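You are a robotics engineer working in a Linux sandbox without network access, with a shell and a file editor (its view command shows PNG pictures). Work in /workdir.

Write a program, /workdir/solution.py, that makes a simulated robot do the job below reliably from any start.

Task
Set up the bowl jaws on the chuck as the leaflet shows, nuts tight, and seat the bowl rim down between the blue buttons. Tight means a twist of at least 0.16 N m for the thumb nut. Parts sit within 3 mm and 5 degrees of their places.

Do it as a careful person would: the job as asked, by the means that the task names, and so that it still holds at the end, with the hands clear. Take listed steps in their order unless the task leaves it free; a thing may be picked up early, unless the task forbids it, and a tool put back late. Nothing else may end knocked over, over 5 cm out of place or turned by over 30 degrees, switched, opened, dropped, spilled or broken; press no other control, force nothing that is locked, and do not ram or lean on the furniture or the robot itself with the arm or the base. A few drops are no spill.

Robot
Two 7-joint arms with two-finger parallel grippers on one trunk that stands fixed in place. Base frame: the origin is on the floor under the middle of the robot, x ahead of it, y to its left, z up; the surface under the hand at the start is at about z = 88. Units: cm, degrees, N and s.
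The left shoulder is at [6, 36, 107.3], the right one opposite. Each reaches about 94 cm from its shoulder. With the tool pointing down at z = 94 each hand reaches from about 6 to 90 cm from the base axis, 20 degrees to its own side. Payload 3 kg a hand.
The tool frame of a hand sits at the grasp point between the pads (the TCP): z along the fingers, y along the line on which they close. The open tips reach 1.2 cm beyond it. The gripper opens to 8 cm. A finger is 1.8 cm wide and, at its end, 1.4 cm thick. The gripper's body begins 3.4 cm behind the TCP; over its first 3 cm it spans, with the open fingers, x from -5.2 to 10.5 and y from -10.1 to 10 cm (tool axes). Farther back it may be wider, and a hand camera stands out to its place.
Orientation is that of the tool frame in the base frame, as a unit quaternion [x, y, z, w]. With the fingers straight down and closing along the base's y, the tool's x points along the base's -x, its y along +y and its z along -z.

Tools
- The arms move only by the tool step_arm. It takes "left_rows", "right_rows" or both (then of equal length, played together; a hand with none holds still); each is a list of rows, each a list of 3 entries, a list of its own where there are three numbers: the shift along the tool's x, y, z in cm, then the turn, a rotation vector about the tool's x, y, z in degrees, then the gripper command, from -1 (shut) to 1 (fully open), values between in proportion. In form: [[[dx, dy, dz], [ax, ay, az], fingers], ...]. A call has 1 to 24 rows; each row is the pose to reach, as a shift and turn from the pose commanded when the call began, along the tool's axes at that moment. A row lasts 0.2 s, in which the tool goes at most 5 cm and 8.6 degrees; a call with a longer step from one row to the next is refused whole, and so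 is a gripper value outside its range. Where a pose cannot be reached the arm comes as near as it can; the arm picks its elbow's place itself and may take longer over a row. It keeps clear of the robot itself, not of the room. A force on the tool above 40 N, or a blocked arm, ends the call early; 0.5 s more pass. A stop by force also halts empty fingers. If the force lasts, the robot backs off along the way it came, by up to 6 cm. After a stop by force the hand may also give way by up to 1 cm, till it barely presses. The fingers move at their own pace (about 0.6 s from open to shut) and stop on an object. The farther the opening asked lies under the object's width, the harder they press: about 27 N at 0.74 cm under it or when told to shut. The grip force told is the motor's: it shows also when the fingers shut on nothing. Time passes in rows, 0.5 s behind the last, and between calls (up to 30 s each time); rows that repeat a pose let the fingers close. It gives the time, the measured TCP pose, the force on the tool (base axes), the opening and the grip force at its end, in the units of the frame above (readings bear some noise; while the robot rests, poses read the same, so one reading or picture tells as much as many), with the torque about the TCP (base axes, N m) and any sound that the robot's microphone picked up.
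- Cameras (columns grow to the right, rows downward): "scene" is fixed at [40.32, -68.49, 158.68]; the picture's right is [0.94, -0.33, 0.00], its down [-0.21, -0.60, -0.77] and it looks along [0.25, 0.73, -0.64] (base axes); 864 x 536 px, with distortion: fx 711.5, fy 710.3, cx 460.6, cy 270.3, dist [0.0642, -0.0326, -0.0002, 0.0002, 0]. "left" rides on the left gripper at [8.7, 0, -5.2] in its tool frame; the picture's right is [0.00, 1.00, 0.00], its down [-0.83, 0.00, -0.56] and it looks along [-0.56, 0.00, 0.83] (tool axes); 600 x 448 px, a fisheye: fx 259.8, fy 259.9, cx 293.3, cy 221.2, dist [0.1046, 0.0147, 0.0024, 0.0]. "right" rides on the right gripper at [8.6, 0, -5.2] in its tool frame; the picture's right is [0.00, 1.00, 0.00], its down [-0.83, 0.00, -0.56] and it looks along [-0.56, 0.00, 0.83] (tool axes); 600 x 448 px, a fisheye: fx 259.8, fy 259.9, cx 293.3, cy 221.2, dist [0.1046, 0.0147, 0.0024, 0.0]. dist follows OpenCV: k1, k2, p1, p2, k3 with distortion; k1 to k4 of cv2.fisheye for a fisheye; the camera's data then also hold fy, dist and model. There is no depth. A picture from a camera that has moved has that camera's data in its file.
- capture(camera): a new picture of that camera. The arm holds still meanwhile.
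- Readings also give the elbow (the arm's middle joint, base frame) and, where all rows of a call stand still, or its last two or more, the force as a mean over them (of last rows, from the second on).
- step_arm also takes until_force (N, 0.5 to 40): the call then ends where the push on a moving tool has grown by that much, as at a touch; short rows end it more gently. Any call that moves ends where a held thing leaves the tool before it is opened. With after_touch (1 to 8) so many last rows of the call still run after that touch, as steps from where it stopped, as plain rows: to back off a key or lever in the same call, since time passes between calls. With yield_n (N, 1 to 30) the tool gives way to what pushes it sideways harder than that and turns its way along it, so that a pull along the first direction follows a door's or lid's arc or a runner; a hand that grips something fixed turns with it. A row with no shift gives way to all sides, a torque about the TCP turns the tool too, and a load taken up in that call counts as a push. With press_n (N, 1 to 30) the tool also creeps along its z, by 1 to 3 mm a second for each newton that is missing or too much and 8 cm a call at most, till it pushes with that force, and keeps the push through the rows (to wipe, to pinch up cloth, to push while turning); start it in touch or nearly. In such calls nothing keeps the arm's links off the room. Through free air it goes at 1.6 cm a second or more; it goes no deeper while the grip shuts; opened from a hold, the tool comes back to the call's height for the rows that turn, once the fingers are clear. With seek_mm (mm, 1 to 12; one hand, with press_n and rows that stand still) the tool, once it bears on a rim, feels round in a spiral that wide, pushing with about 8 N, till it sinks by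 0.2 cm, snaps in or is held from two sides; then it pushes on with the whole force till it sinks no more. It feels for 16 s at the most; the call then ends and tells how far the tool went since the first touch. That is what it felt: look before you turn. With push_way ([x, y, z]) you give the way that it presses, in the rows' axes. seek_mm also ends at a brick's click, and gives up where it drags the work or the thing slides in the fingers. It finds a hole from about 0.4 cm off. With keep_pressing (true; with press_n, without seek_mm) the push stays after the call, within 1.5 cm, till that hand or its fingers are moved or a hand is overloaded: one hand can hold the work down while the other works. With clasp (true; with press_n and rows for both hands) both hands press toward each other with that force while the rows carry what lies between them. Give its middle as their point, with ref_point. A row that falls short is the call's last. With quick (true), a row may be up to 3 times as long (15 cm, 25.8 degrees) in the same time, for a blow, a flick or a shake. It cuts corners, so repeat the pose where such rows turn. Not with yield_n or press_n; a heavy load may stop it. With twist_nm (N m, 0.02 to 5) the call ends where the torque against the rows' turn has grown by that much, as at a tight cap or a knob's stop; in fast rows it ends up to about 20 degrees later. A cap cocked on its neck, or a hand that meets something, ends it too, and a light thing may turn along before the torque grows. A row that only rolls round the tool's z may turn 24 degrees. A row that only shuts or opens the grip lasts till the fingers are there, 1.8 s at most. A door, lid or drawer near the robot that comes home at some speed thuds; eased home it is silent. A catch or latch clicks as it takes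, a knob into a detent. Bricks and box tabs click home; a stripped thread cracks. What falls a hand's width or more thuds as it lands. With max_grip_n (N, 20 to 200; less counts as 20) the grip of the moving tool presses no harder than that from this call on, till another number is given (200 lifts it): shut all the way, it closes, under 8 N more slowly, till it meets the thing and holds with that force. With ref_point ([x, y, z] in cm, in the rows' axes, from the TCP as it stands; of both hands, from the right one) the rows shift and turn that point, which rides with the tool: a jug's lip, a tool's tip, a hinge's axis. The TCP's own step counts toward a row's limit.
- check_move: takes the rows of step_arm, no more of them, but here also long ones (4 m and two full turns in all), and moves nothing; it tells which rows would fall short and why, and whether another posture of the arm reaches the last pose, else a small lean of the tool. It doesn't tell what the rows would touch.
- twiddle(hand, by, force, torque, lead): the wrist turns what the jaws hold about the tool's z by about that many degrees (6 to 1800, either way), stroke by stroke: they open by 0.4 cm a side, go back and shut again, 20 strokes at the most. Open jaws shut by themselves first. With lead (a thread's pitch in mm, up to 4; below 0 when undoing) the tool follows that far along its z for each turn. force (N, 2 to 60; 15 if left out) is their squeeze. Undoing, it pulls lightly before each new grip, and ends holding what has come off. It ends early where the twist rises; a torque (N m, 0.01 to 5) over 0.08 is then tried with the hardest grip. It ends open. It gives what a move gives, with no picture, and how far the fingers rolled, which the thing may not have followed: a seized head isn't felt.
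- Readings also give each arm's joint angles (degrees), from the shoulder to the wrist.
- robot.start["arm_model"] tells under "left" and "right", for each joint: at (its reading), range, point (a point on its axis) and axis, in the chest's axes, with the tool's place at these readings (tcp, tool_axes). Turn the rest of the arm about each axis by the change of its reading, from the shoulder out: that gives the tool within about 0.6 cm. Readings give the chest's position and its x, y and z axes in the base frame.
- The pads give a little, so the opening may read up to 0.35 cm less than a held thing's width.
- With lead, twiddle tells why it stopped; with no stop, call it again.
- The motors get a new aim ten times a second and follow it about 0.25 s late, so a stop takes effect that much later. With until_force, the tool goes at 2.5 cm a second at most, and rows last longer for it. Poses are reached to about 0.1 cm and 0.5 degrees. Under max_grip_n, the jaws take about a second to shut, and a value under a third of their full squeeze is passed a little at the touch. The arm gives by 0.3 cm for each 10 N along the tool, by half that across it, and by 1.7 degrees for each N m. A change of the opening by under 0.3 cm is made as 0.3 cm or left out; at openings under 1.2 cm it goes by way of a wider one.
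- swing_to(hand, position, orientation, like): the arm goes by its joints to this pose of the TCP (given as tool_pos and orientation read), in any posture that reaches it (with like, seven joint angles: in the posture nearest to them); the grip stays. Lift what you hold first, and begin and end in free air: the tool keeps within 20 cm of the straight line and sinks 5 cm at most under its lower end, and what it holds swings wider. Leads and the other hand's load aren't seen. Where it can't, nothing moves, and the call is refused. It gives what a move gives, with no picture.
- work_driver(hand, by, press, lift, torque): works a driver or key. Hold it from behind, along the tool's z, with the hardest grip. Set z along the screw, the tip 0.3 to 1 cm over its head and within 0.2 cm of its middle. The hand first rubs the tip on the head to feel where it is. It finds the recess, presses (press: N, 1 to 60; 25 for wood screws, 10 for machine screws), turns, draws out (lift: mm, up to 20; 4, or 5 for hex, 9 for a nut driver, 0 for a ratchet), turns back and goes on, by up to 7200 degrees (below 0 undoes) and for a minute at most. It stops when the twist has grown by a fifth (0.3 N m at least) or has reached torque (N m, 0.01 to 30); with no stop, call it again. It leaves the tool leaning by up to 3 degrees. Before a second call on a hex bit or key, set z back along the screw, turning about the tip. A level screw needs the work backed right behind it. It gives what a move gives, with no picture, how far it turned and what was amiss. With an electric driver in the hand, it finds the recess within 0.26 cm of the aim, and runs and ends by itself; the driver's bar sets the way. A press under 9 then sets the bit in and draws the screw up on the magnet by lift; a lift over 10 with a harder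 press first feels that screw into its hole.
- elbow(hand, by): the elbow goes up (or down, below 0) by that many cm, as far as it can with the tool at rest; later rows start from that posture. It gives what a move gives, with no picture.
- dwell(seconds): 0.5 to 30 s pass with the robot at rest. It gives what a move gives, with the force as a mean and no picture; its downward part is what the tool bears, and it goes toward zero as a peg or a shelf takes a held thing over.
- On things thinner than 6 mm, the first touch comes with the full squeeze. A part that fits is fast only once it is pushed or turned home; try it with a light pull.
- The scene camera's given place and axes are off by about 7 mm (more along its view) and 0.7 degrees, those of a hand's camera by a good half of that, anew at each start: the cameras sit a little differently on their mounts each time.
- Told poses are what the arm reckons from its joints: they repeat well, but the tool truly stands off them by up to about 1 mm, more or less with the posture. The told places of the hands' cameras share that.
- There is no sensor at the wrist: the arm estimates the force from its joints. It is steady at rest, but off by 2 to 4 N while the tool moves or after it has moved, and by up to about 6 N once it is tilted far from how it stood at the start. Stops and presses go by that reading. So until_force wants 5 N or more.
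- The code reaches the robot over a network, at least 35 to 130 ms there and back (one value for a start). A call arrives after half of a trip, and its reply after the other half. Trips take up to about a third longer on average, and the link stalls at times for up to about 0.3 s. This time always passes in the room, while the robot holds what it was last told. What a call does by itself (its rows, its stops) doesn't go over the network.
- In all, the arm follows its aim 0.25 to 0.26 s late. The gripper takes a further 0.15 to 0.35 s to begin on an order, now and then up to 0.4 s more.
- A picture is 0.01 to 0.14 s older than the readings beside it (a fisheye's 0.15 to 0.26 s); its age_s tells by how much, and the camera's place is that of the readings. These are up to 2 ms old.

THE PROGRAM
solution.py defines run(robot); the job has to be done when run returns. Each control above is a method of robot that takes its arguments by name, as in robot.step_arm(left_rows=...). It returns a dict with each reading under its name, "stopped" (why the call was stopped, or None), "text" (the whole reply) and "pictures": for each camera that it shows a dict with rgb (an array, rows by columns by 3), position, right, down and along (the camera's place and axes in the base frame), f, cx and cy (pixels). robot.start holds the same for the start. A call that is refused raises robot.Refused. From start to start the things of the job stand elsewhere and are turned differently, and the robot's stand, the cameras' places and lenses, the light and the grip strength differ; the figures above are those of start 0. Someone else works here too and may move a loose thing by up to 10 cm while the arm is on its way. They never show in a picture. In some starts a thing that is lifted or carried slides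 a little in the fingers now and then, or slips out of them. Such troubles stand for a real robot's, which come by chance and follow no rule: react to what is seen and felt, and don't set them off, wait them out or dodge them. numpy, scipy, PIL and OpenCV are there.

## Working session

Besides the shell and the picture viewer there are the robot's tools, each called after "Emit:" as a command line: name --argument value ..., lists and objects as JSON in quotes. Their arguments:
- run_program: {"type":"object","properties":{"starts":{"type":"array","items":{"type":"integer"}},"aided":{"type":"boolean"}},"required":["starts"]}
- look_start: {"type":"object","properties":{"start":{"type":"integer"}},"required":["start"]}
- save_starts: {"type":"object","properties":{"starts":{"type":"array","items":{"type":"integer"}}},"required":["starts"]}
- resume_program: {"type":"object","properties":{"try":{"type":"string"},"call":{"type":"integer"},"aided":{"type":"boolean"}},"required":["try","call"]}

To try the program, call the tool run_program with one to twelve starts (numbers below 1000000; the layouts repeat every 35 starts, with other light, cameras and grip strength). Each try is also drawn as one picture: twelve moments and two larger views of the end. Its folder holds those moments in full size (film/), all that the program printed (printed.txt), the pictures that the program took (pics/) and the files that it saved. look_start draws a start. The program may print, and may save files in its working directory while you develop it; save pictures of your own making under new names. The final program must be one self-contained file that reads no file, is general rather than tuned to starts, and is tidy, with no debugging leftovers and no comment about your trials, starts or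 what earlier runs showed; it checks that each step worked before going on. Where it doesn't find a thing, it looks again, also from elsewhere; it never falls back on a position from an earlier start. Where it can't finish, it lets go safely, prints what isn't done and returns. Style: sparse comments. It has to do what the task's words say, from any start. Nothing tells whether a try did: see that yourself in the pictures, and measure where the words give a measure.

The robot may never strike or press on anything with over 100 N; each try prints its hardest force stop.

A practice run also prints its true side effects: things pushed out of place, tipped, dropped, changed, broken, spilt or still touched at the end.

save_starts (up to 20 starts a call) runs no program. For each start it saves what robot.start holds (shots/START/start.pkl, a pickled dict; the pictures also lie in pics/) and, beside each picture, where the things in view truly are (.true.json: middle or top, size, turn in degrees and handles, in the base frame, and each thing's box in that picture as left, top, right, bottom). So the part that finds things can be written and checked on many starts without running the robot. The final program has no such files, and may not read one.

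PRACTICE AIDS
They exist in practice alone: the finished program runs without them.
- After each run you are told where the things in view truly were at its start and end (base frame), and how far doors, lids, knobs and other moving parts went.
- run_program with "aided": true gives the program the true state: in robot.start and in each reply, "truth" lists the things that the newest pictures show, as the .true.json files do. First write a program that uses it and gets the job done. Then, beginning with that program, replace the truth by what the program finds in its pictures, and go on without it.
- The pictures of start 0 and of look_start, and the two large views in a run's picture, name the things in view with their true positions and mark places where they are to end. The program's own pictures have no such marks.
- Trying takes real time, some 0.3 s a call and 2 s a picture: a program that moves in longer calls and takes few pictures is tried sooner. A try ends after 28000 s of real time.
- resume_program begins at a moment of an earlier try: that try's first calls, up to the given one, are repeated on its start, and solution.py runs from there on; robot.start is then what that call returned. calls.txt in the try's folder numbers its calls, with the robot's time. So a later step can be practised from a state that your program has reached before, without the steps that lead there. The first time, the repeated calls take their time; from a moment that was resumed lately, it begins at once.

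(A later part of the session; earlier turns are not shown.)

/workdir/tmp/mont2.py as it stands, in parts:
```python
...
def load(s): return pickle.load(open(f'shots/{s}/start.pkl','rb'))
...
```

View /workdir/tmp/m.png

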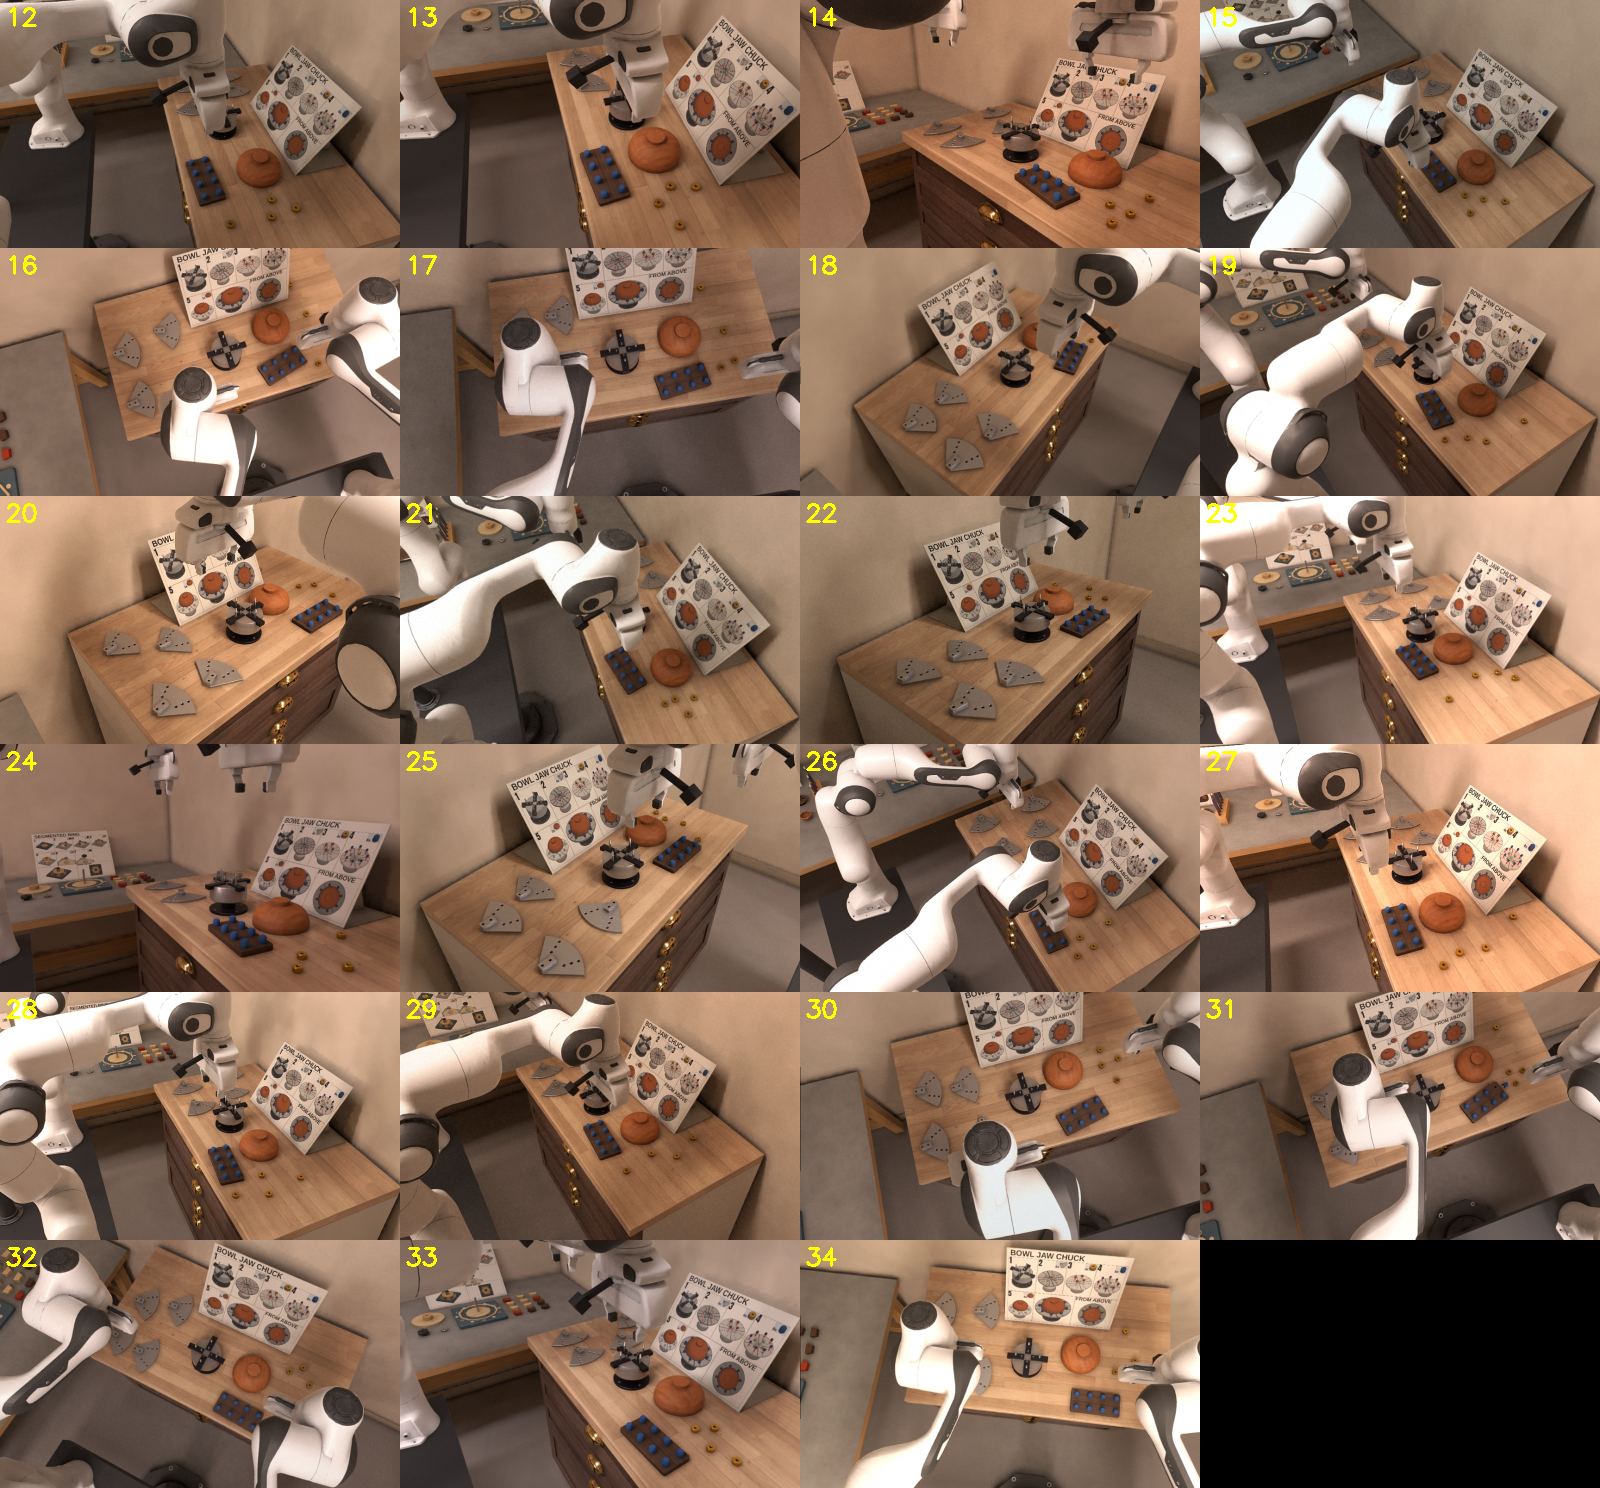

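View /workdir/tmp/l.png

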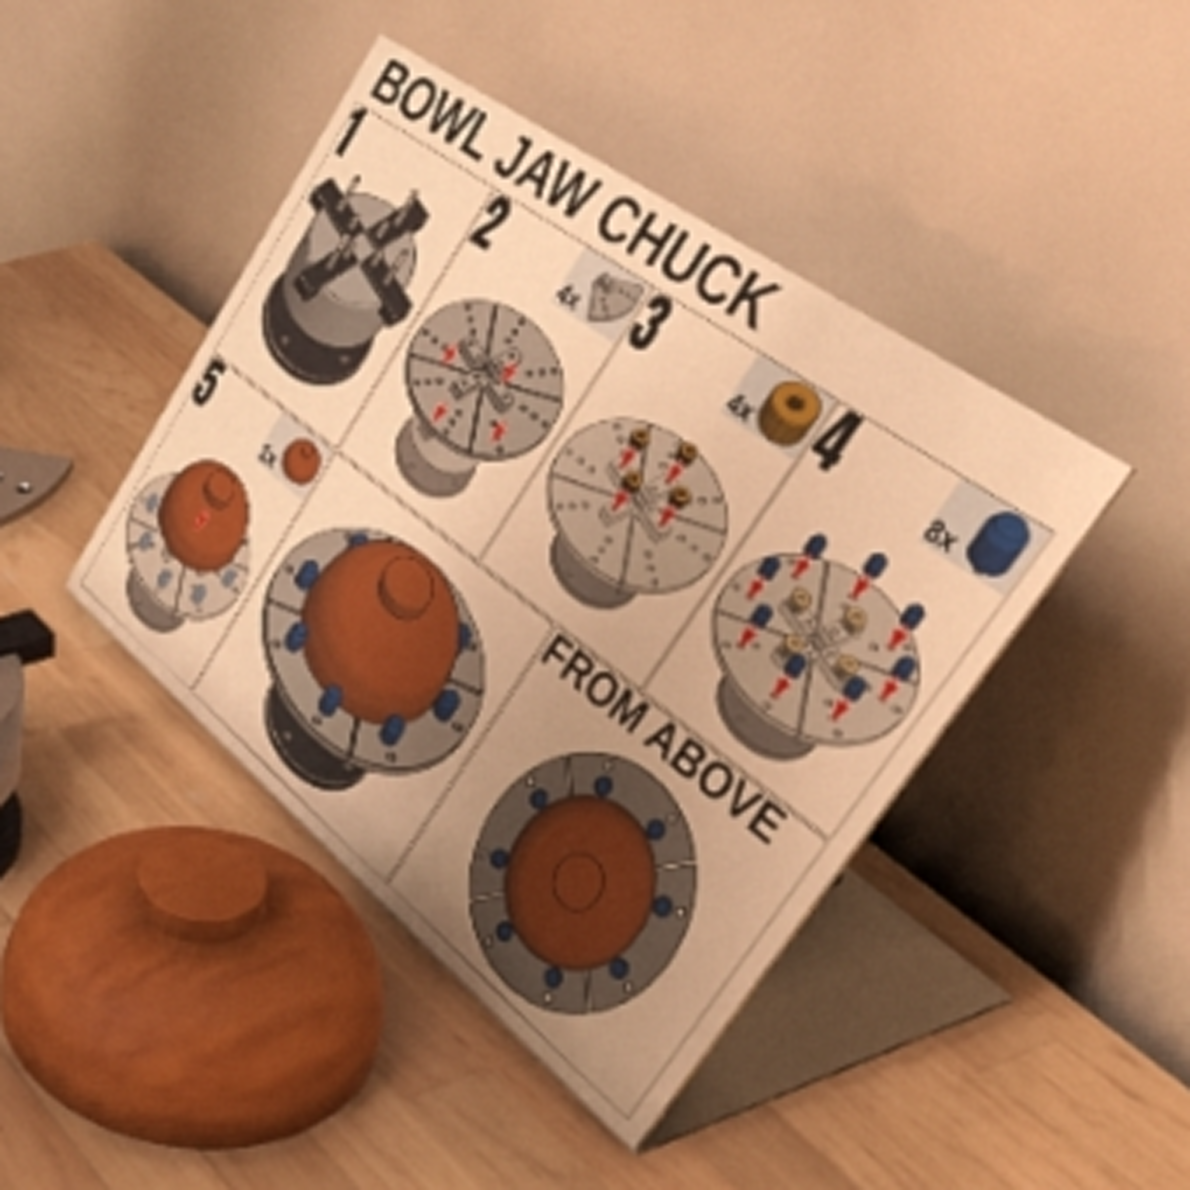

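```bash
mkdir -p /workdir/dev; cd /workdir; cat > dev/geo.py <<'E'
import numpy as np, cv2, json, pickle
from scipy.spatial.transform import Rotation as Rot
class Cam:
    def __init__(s,p):
        s.rgb=p.get('rgb'); s.p=np.array(p['position'],float)
        R=np.array([p['right'],p['down'],p['along']],float).T
        u,_,v=np.linalg.svd(R); s.R=u@v
        s.K=np.array([[p['f'],0,p['cx']],[0,p.get('fy',p['f']),p['cy']],[0,0,1.]])
        s.d=np.array(p['dist'],float); s.fish=p['model']=='fisheye'
    def proj(s,P):
        P=np.asarray(P,float); sh=P.shape[:-1]
        q=(P.reshape(-1,3)-s.p)@s.R
        if s.fish:
            r=np.hypot(q[:,0],q[:,1])+1e-12; t=np.arctan2(r,q[:,2]); t2=t*t
            td=t*(1+t2*(s.d[0]+t2*(s.d[1]+t2*(s.d[2]+t2*s.d[3]))))
            uv=q[:,:2]*(td/r)[:,None]*[s.K[0,0],s.K[1,1]]+s.K[:2,2]
        else:
            uv=cv2.projectPoints(q,np.zeros(3),np.zeros(3),s.K,s.d)[0][:,0]
        return uv.reshape(sh+(2,))
    def ray(s,uv):
        uv=np.asarray(uv,float); sh=uv.shape[:-1]; uv=uv.reshape(-1,2)
        if s.fish:
            m=(uv-s.K[:2,2])/[s.K[0,0],s.K[1,1]]; td=np.hypot(*m.T)+1e-12; t=td.copy()
            for _ in range(8):
                t2=t*t
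                t-=(t*(1+t2*(s.d[0]+t2*(s.d[1]+t2*s.d[2])))-td)/(1+t2*(3*s.d[0]+t2*(5*s.d[1]+7*t2*s.d[2])))
            q=np.c_[m/td[:,None]*np.sin(t)[:,None],np.cos(t)]
        else:
            m=cv2.undistortPoints(uv[:,None],s.K,s.d)[:,0]; q=np.c_[m,np.ones(len(m))]; q/=np.linalg.norm(q,axis=1)[:,None]
        return (q@s.R.T).reshape(sh+(3,))
    def onz(s,uv,z):
        r=s.ray(uv); return s.p+r*((z-s.p[2])/r[...,2])[...,None]
    def ortho(s,c,z,half,res):
        n=int(2*half/res); a=(np.arange(n)-(n-1)/2)*res
        X=c[0]-a[:,None]+0*a[None]; Y=c[1]-a[None]+0*a[:,None]
        uv=s.proj(np.dstack([X,Y,X*0+z])).astype(np.float32)
        return cv2.remap(s.rgb,uv[...,0],uv[...,1],cv2.INTER_CUBIC)
def tri(cams,uvs):
    A=np.zeros((3,3)); b=np.zeros(3)
    for c,uv in zip(cams,uvs):
        r=c.ray(uv); M=np.eye(3)-np.outer(r,r); A+=M; b+=M@c.p
    return np.linalg.solve(A,b)
def loadpic(path):
    p=json.load(open(path[:-4]+'.json')); p['rgb']=cv2.imread(path)[:,:,::-1].copy(); return Cam(p)
def start(s): return pickle.load(open(f'/workdir/shots/{s}/start.pkl','rb'))
def save(n,im): cv2.imwrite(n,np.ascontiguousarray(im[:,:,::-1]))
E
cat > tmp/a.py <<'E'
import sys; sys.path.insert(0,'dev')
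from geo import *
d=start(0); C={k:Cam(v) for k,v in d['pictures'].items()}
print(tri([C['left'],C['right']],[(130,203),(481,212)]))
print(C['scene'].onz([480,272],88.5), C['scene'].onz([681,366],88),C['scene'].onz([563,222],88))
print(tri([C['scene'],C['right']],[(838,176),(298,428)]))
print(tri([C['scene'],C['left']],[(647,39),(236,411)]))
E
python3 tmp/a.py
```

```text
[69.81588455  9.42981854 97.13192066]
[70.93575398 10.03712279 88.5       ] [ 89.53990575 -16.57009896  88.        ] [89.03908303 18.37108548 88.        ]
[102.632418   -17.66754864 115.01157062]
[103.40535356  24.59136904 114.7994211 ]
```

```bash
cd /workdir; cat > dev/mot.py <<'E'
import numpy as np
from scipy.spatial.transform import Rotation as Rot
def down(yaw=0.,tilt=0.):
    return (Rot.from_euler('z',yaw,degrees=True)*Rot.from_euler('y',180+tilt,degrees=True)).as_matrix()
class Arm:
    def __init__(s,robot,name):
        s.r=robot; s.n=name; s.last=robot.start; s.g=min(1,s.last[name+'_width']/4-1); s.sync()
    def sync(s):
        s.p=s.pos(); s.R=s.rot()
    def pos(s): return np.array(s.last[s.n+'_tool_pos'],float)
    def rot(s): return Rot.from_quat(s.last[s.n+'_orientation']).as_matrix()
    def rows(s,poses,**kw):
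        rows=[[(s.R.T@(p-s.p)).tolist(),Rot.from_matrix(s.R.T@R).as_rotvec(degrees=True).tolist(),float(g)] for p,R,g in poses]
        s.last=s.r.step_arm(**{s.n+'_rows':rows},**kw)
        s.p,s.R,s.g=poses[-1]
        if s.last['stopped']: s.sync()
        return s.last
    def go(s,p=None,R=None,g=None,v=4.,w=8.,hold=0,**kw):
        p=s.p if p is None else np.array(p,float); R=s.R if R is None else R; g=s.g if g is None else g
        rv=Rot.from_matrix(s.R.T@R).as_rotvec()
        n=max(1,int(np.ceil(max(np.linalg.norm(p-s.p)/v,np.degrees(np.linalg.norm(rv))/w))))
        poses=[(s.p+(p-s.p)*k/n,s.R@Rot.from_rotvec(rv*k/n).as_matrix(),g) for k in range(1,n+1)]
        poses+=[poses[-1]]*hold
        for i in range(0,len(poses),24):
            r=s.rows(poses[i:i+24],**kw)
            if r['stopped']: break
        return r
    def cap(s):
        s.last=s.r.capture(camera=s.n); return s.last['pictures'][s.n]
E
cat > solution.py <<'E'
import sys; sys.path.insert(0,'/workdir/dev')
from mot import *
def run(robot):
    L=Arm(robot,'left'); R=Arm(robot,'right')
    r=R.go([60,-35,120]); print(r['text']); print(list(r.keys()), list(r['pictures'].keys()))
    def shot(A,p,yaw=0,tilt=0):
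        r=A.go(p,down(yaw,tilt),hold=1); print(p,yaw,tilt,A.pos(),r['stopped'],A.last[A.n+'_joint angles']); A.cap()
    shot(L,[66,30,98]); shot(L,[70,30,95]); shot(L,[70,30,108])
    shot(L,[70,9.5,108]); shot(L,[70,9.5,104]); shot(L,[76,9.5,104]); shot(L,[70,9.5,106],-60)
    shot(L,[64,9.5,108],0,-25); shot(L,[63,9.5,101],0,-25)
    shot(L,[63,9.5,112]); shot(L,[63,35,120])
    shot(R,[60,-25,110]); shot(R,[62,-25.6,94]); shot(R,[58,-11,96]); shot(R,[58,-11,110]);shot(R,[72,-10,104]);
    shot(R,[80,-5,114],0,-20); shot(R,[88,-5,112],0,-20)
    print(R.last['text'])
E
```

```text
(no output)
```

Emit:
run_program --starts '[0]' --aided true

```text
start 0: the program ran to its end; ended at 32 s after 37 calls; force stops 0; side effects: none; picture: runs/004_start0/film.png
truly, at the start (base frame, cm): flat jaw middle [63.1, 45.2, 89.0], turned -90.0 degrees; flat jaw middle [63.0, 29.7, 89.0], turned -79.0 degrees; flat jaw middle [81.3, 43.7, 89.0], turned 93.0 degrees; flat jaw middle [82.1, 31.4, 89.0], turned -90.0 degrees; jaw button middle [56.0, -3.9, 90.0], turned 178.0 degrees; jaw button middle [55.9, -8.7, 90.0], turned 178.0 degrees; jaw button middle [55.7, -13.5, 90.0], turned 178.0 degrees; jaw button middle [55.6, -18.3, 90.0], turned 178.0 degrees; jaw button middle [60.8, -4.1, 90.0], turned 178.0 degrees; jaw button middle [60.7, -8.9, 90.0], turned 178.0 degrees; jaw button middle [60.5, -13.7, 90.0], turned 178.0 degrees; jaw button middle [60.4, -18.5, 90.0], turned 178.0 degrees; upturned cherry bowl middle [75.4, -10.3, 91.6], turned -176.0 degrees; thumb nut middle [62.1, -25.6, 88.6], turned -104.0 degrees; thumb nut middle [73.3, -30.3, 88.6], turned 177.0 degrees; thumb nut middle [78.6, -25.6, 88.6], turned 158.0 degrees
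truly, at the end (base frame, cm): flat jaw middle [63.1, 45.2, 89.0], turned -90.0 degrees; flat jaw middle [63.0, 29.7, 89.0], turned -79.0 degrees; flat jaw middle [81.3, 43.7, 89.0], turned 93.0 degrees; flat jaw middle [82.1, 31.4, 89.0], turned -90.0 degrees; jaw button middle [56.0, -3.9, 90.0], turned 178.0 degrees; jaw button middle [55.9, -8.7, 90.0], turned 178.0 degrees; jaw button middle [55.7, -13.5, 90.0], turned 178.0 degrees; jaw button middle [55.6, -18.3, 90.0], turned 178.0 degrees; jaw button middle [60.8, -4.1, 90.0], turned 178.0 degrees; jaw button middle [60.7, -8.9, 90.0], turned 178.0 degrees; jaw button middle [60.5, -13.7, 90.0], turned 178.0 degrees; jaw button middle [60.4, -18.5, 90.0], turned 178.0 degrees; upturned cherry bowl middle [75.4, -10.3, 91.6], turned -176.0 degrees; thumb nut middle [62.1, -25.6, 88.6], turned -104.0 degrees; thumb nut middle [73.3, -30.3, 88.6], turned 177.0 degrees; thumb nut middle [78.6, -25.6, 88.6], turned 158.0 degrees
, 139.4]
right_tool_pos: [60.02, -35.02, 119.95]
right_orientation: [0.0, 1.0, 0.002, 0.0]
right_wrist_force: [-2.6, 2.9, -0.7]
right_moment: [-0.2, -0.21, -0.09]
right_width: 8.0
right_grip_force: 0.0
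right_joint angles: [4.2, -4.1, -3.2, 104.5, -0.1, 79.7, 1.1]
right_elbow: [11.9, -36.01, 139.39]
right joints allow a turn about the tool's z of: [110.0, -210.0]
chest position: [-0.01, 0.01, 107.28]
chest axes: [[1.0, 0.0, 0.0], [0.0, 1.0, -0.0002], [0.0, 0.0002, 1.0]]
['stopped', 'text', 'time', 'left_tool_pos', 'left_orientation', 'left_wrist_force', 'left_moment', 'left_width', 'left_grip_force', 'left_joint angles', 'left_elbow', 'right_tool_pos', 'right_orientation', 'right_wrist_force', 'right_moment', 'right_width', 'right_grip_force', 'right_joint angles', 'right_elbow', "right joints allow a turn about the tool's z of", 'chest position', 'chest axes', 'truth', 'pictures'] []
[66, 30, 98] 0 0 [65.99 29.99 97.95] None [3.9, 14.9, 1.9, 113.0, -0.6, 52.0, 6.4]
[70, 30, 95] 0 0 [69.96 30.12 94.93] None [3.8, 23.5, 1.7, 104.9, -0.9, 51.6, 6.0]
[70, 30, 108] 0 0 [ 69.96  30.09 108.03] None [3.7, 16.1, 1.8, 95.9, -0.5, 67.9, 5.8]
[70, 9.5, 108] 0 0 [ 69.95   9.55 108.02] None [16.8, 26.1, 7.3, 81.1, -3.4, 72.9, 24.6]
[70, 9.5, 104] 0 0 [ 69.98   9.59 103.96] None [16.7, 27.3, 7.2, 85.3, -3.6, 67.6, 24.7]
[76, 9.5, 104] 0 0 [ 75.94   9.61 103.95] None [16.7, 40.3, 6.3, 64.1, -4.2, 75.8, 22.7]
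[70, 9.5, 106] -60 0 [ 69.95   9.56 105.97] None [9.7, 27.3, 16.3, 83.3, -8.2, 70.6, -32.9]
[64, 9.5, 108] 0 -25 [ 63.96   9.55 107.97] None [17.1, 5.4, 9.0, 118.0, -20.3, 35.3, 40.3]
[63, 9.5, 101] 0 -25 [ 62.94   9.62 100.92] None [17.7, 9.6, 7.7, 123.2, -26.5, 27.0, 46.7]
[63, 9.5, 112] 0 0 [ 62.93   9.59 111.99] None [14.1, 12.6, 11.9, 95.3, -2.5, 72.2, 26.5]
[63, 35, 120] 0 0 [ 62.96  35.03 120.03] None [0.2, 1.3, 0.8, 97.9, -0.2, 80.9, 1.0]
[60, -25, 110] 0 0 [ 60.02 -24.94 110.01] None [9.1, -0.5, 2.5, 114.8, 0.0, 65.7, 11.6]
[62, -25.6, 94] 0 0 [ 62.03 -25.57  94.01] None [8.5, 13.3, 2.1, 122.0, -0.7, 44.8, 11.1]
[58, -11, 96] 0 0 [ 57.94 -10.9   96.05] None [18.2, 12.6, 7.8, 119.7, -2.3, 47.9, 27.5]
[58, -11, 110] 0 0 [ 57.93 -11.   110.03] None [17.7, 3.8, 8.2, 109.4, -0.6, 66.8, 26.2]
[72, -10, 104] 0 0 [ 71.97  -9.95 103.95] None [16.8, 30.9, 6.3, 79.5, -3.4, 69.9, 23.4]
[80, -5, 114] 0 -20 [ 80.01  -4.91 114.06] None [22.5, 39.5, 3.5, 56.1, -11.3, 66.7, 27.8]
[88, -5, 112] 0 -20 [ 83.16  -4.98 113.13] None [22.7, 55.6, 2.9, 29.5, -10.6, 76.8, 24.9]
taken
```

```bash
cd /workdir; ls runs/004_start0 runs/004_start0/pics | head -80; cat runs/004_start0/calls.txt | head -10; cat > dev/sheet.py <<'E'
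import sys,cv2,numpy as np,glob,os
def sheet(files,out,cols=3,scale=1.,crop=None):
    ims=[]
    for f in files:
        im=cv2.imread(f)
        if crop: im=im[crop[1]:crop[3],crop[0]:crop[2]]
        im=cv2.resize(im,None,fx=scale,fy=scale,interpolation=cv2.INTER_CUBIC if scale>1 else cv2.INTER_AREA)
        cv2.putText(im,os.path.basename(f)[:-4],(5,18),0,0.55,(0,255,255),1); ims.append(im)
    h=max(i.shape[0] for i in ims); w=max(i.shape[1] for i in ims)
    ims=[cv2.copyMakeBorder(i,0,h-i.shape[0],0,w-i.shape[1],0) for i in ims]
    while len(ims)%cols: ims.append(ims[0]*0)
    cv2.imwrite(out,np.vstack([np.hstack(ims[i:i+cols]) for i in range(0,len(ims),cols)]))
if __name__=='__main__':
    import argparse
    a=argparse.ArgumentParser(); a.add_argument('files',nargs='+'); a.add_argument('-o',default='/workdir/tmp/s.png'); a.add_argument('-c',type=int,default=3); a.add_argument('-s',type=float,default=1); a.add_argument('--crop',type=int,nargs=4)
    a=a.parse_args(); sheet(a.files,a.o,a.c,a.s,a.crop)
E
python3 dev/sheet.py $(ls runs/004_start0/pics/*left.png | tail -11 | head -9)
```

```text
runs/004_start0:
calls.txt
film
film.png
pics
printed.txt
solution.py

runs/004_start0/pics:
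000_left.json
000_left.png
000_right.json
000_right.png
000_scene.json
000_scene.png
003_left.json
003_left.png
005_left.json
005_left.png
008_left.json
008_left.png
010_left.json
010_left.png
012_left.json
012_left.png
014_left.json
014_left.png
017_left.json
017_left.png
019_left.json
019_left.png
021_left.json
021_left.png
024_left.json
024_left.png
026_left.json
026_left.png
028_right.json
028_right.png
031_right.json
031_right.png
033_right.json
033_right.png
035_right.json
035_right.png
037_right.json
037_right.png
040_right.json
040_right.png
042_right.json
042_right.png
1 1.6 s step_arm
2 3.7 s step_arm
3 3.8 s capture
4 4.9 s step_arm
5 5.0 s capture
6 6.5 s step_arm
7 6.5 s capture
8 8.5 s step_arm
9 8.6 s capture
10 9.5 s step_arm
```

View /workdir/tmp/s.png

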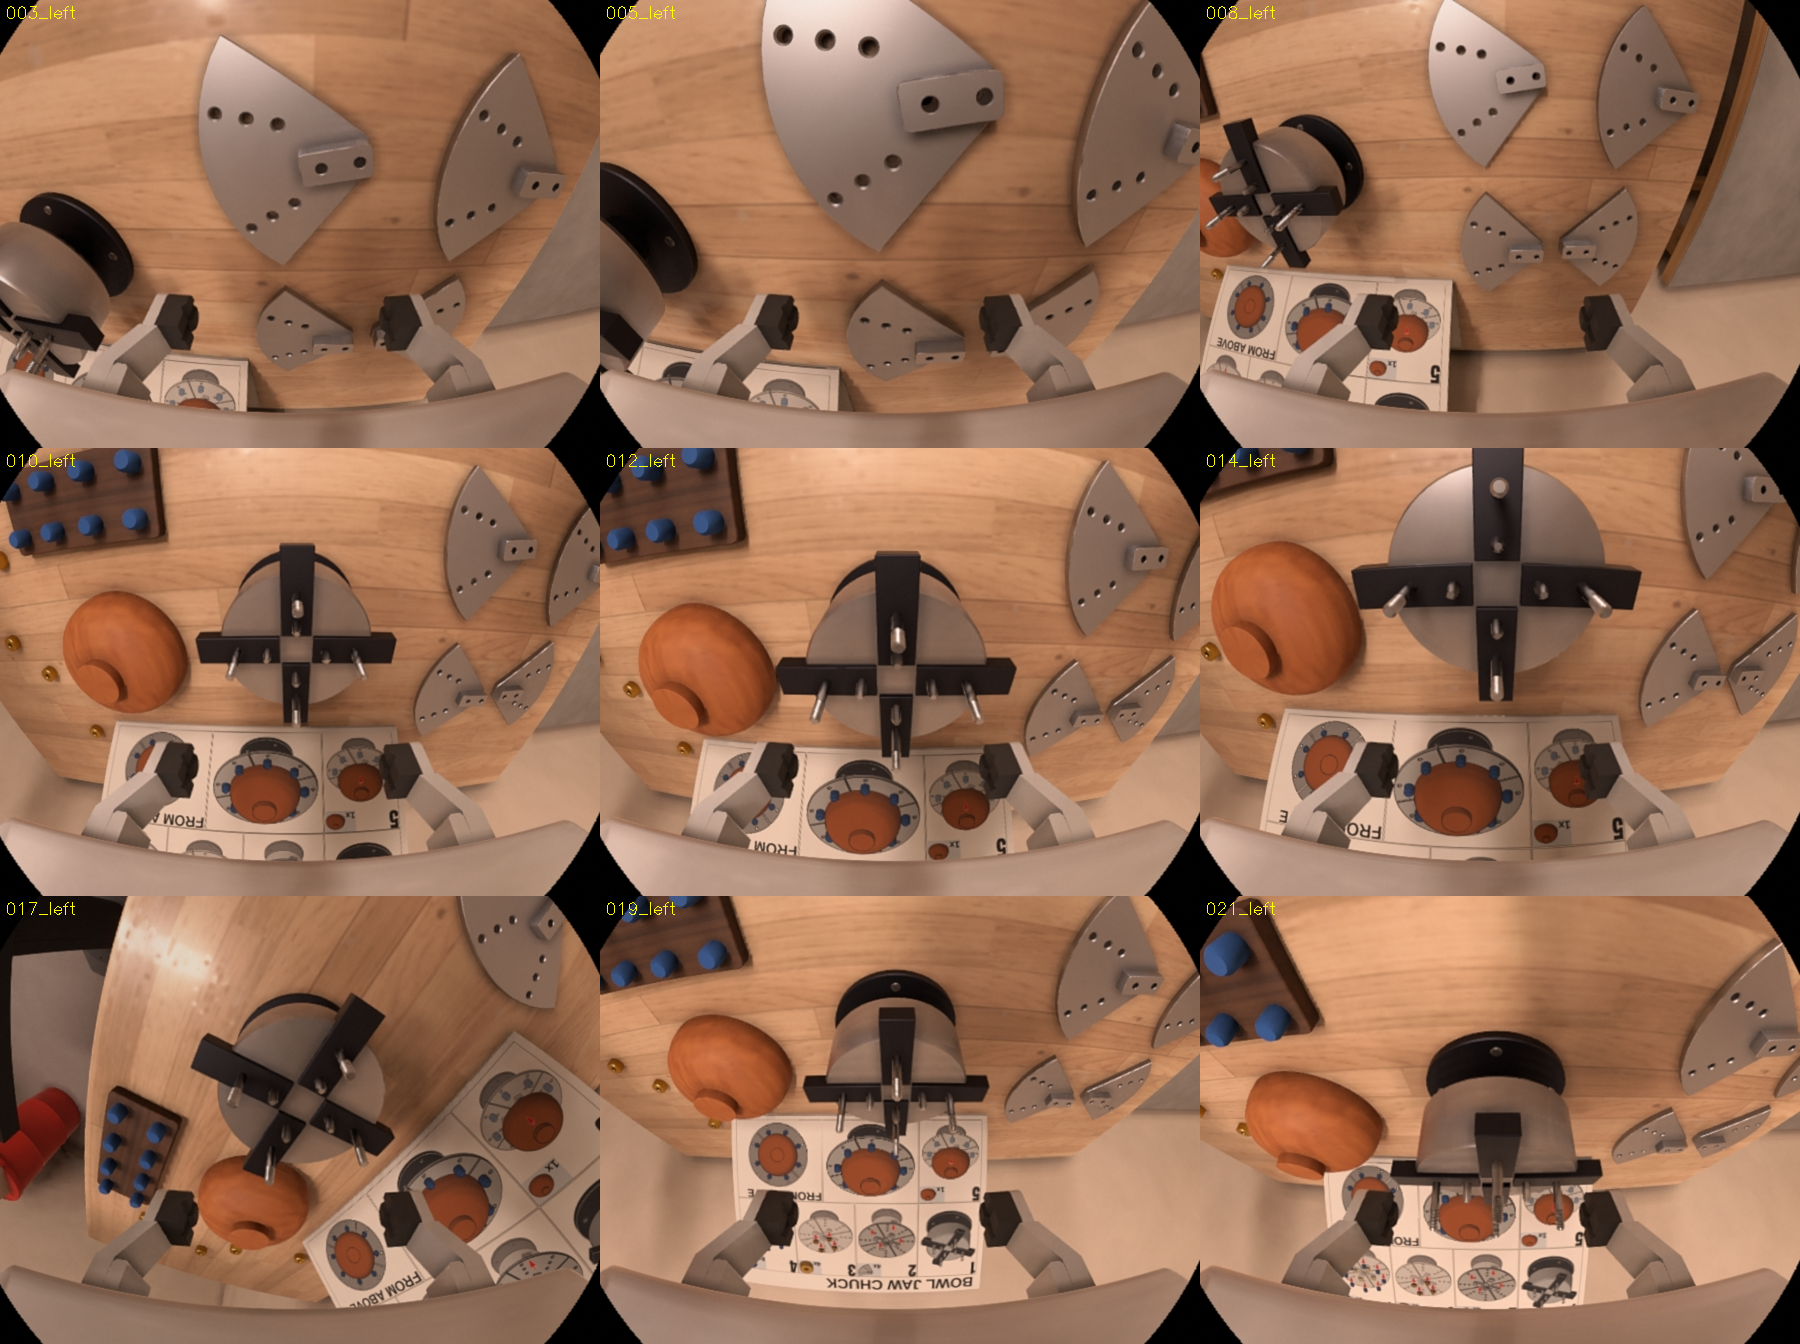

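```bash
cd /workdir; python3 dev/sheet.py runs/004_start0/pics/{031,033,035,037,040,042}_right.png
```

```text
(no output)
```

View /workdir/tmp/s.png

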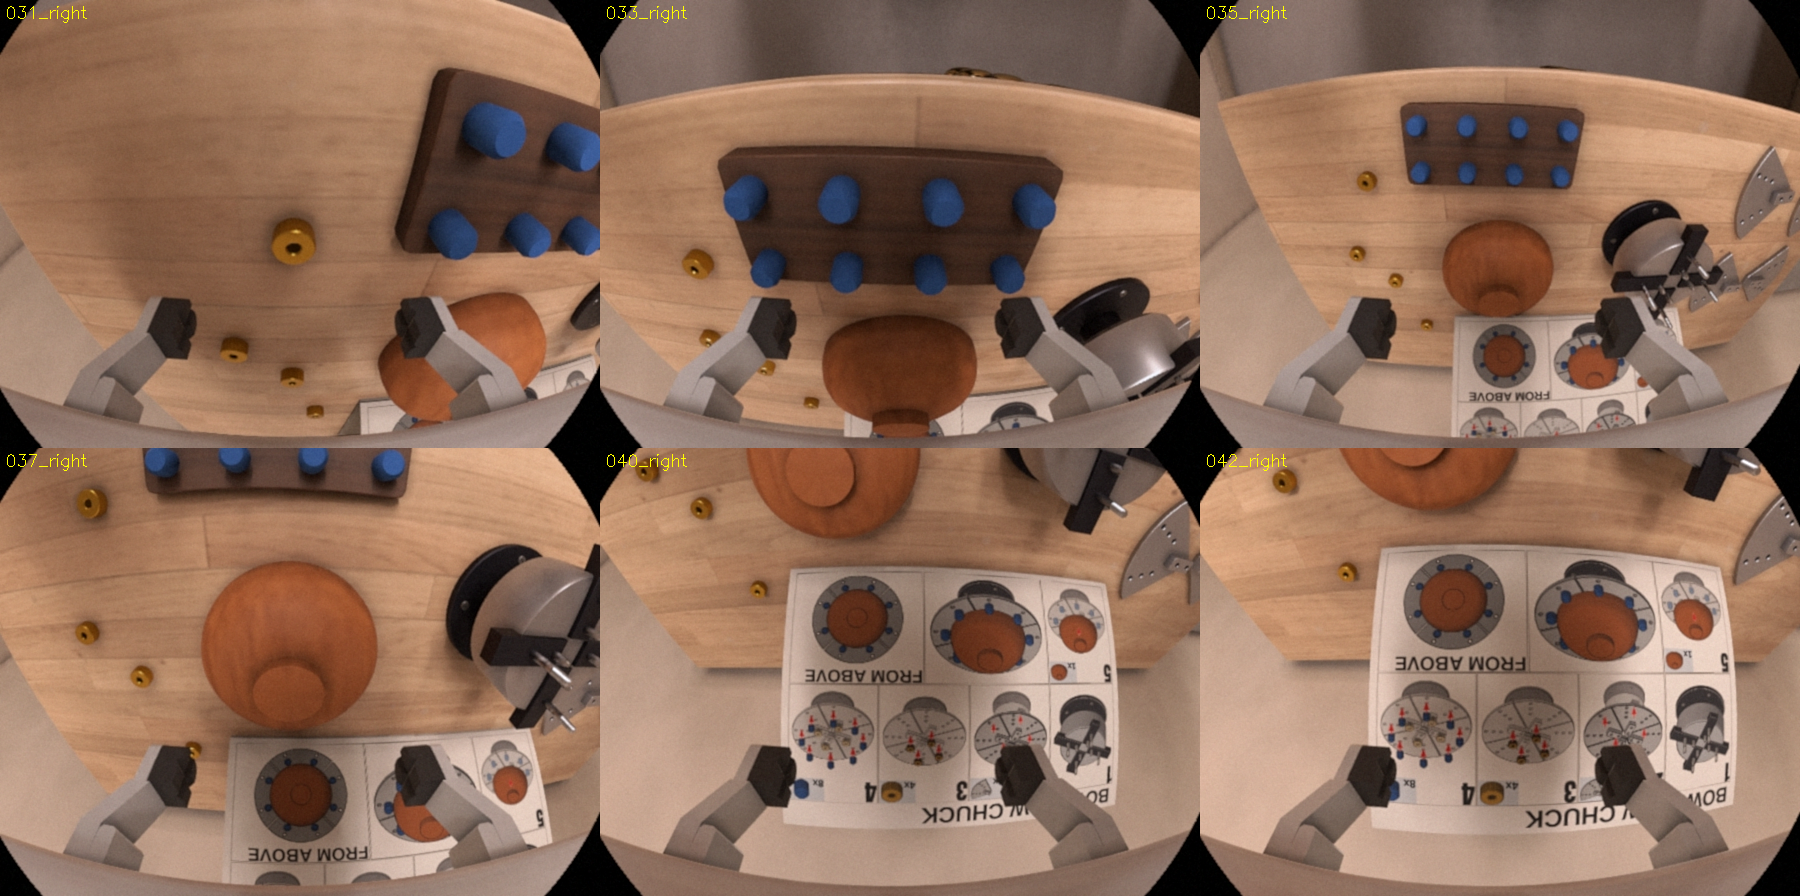

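```bash
cd /workdir; cat > dev/ba.py <<'E'
from geo import *
from scipy.optimize import least_squares
import copy,glob
def corrected(c,x):
    c=copy.copy(c); c.p=c.p+c.R@x[:3]; c.R=c.R@Rot.from_rotvec(np.radians(x[3:6])).as_matrix(); return c
def matches(cams,z=88.,ctr=(72,20),half=32,res=0.06):
    sift=cv2.SIFT_create(4000,contrastThreshold=0.008); F=[]
    for c in cams:
        im=cv2.cvtColor(c.ortho(ctr,z,half,res),cv2.COLOR_RGB2GRAY); n=im.shape[0]
        k,d=sift.detectAndCompute(im,None); q=np.array([a.pt for a in k])
        P=np.c_[ctr[0]-(q[:,1]-(n-1)/2)*res,ctr[1]-(q[:,0]-(n-1)/2)*res,np.full(len(q),z)]
        uv=c.proj(P); ok=(uv[:,1]>3)&(uv[:,1]<285)&(np.hypot(uv[:,0]-293,uv[:,1]-221)<290)&(np.array([a.size for a in k])<25)
        F.append((uv[ok],d[ok],P[ok]))
    M=[]
    for i in range(len(cams)):
        for j in range(i):
            if len(F[i][1])<2 or len(F[j][1])<2: continue
            for a,b in cv2.BFMatcher().knnMatch(F[i][1],F[j][1],k=2):
                if a.distance<0.7*b.distance and np.linalg.norm(F[i][2][a.queryIdx]-F[j][2][a.trainIdx])<1.5: M.append((i,j,*F[i][0][a.queryIdx],*F[j][0][a.trainIdx]))
    return np.array(M)
def solve(cams,M):
    I=M[:,0].astype(int); J=M[:,1].astype(int)
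    c0=cams[0]; ra=c0.ray(M[:,2:4])@c0.R; rb=c0.ray(M[:,4:6])@c0.R
    def f(x):
        C=[corrected(c,x) for c in cams]; Rs=np.array([c.R for c in C]); ps=np.array([c.p for c in C])
        a=np.einsum('nij,nj->ni',Rs[I],ra); b=np.einsum('nij,nj->ni',Rs[J],rb); t=ps[J]-ps[I]
        n=np.cross(t,a); m=np.cross(t,b)
        return np.r_[(n*b).sum(1)/np.sqrt((n*n).sum(1)+(m*m).sum(1))*260,x/np.array([.3,.3,.3,.4,.4,.4])*.3]
    r=least_squares(f,np.zeros(6),loss='cauchy',f_scale=.4)
    return r.x,r.fun
if __name__=='__main__':
    fs=sorted(glob.glob('/workdir/runs/004_start0/pics/*left.png'))[1:]
    cams=[loadpic(f) for f in fs]; M=matches(cams); print(len(M))
    x,r=solve(cams,M); print(x.round(3),np.median(abs(r))); np.save('/workdir/tmp/xl0.npy',x)
    C=[corrected(c,x) for c in cams]
    Z=np.array([tri([C[int(m[0])],C[int(m[1])]],[m[2:4],m[4:6]])[2] for m in M if np.linalg.norm(C[int(m[0])].p-C[int(m[1])].p)>8])
    print(np.histogram(Z,np.arange(87,90.6,.1)))
E
cd dev; time python3 ba.py
```

```text
3476
[ 0.068 -0.126 -0.355  0.128  0.293  0.211] 0.32059210940025495
(array([  9,  16,  16,  29,  51, 121, 276, 335, 431, 409, 263, 144,  78,
        67,  37,  38,  34,  31,  19,   8,  12,  14,  14,  11,  10,   9,
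        11,  11,   1,   3,   2,   2,   1,   2,   0]), array([87. , 87.1, 87.2, 87.3, 87.4, 87.5, 87.6, 87.7, 87.8, 87.9, 88. ,
       88.1, 88.2, 88.3, 88.4, 88.5, 88.6, 88.7, 88.8, 88.9, 89. , 89.1,
       89.2, 89.3, 89.4, 89.5, 89.6, 89.7, 89.8, 89.9, 90. , 90.1, 90.2,
       90.3, 90.4, 90.5]))
real	0m4.285s
user	0m6.258s
sys	0m0.427s
```

```bash
cd /workdir; cat > tmp/a.py <<'E'
import sys; sys.path.insert(0,'dev')
from ba import *
x=np.load('tmp/xl0.npy'); x[2]=-0.355
L=lambda n: corrected(loadpic(f'runs/004_start0/pics/{n:03d}_left.png'),x)
def grid(im,c,half,res):
    im=im.copy(); n=im.shape[0]
    for k in range(int(c[0]-half)+1,int(c[0]+half)+1):
        r=int(round((c[0]-k)/res+(n-1)/2)); cv2.line(im,(0,r),(8,r),(255,255,0)); cv2.putText(im,str(k),(10,r+4),0,.4,(255,255,0))
    for k in range(int(c[1]-half)+1,int(c[1]+half)+1):
        r=int(round((c[1]-k)/res+(n-1)/2)); cv2.line(im,(r,0),(r,8),(255,255,0)); cv2.putText(im,str(k),(r-8,20),0,.4,(255,255,0))
    return im
a=grid(L(5).ortho((63,30),88.7,9,.02),(63,30),9,.02)
b=grid(L(14).ortho((70,9.5),97,9,.02),(70,9.5),9,.02)
save('tmp/s.png',np.hstack([a,b]))
E
python3 tmp/a.py
```

```text
(no output)
```

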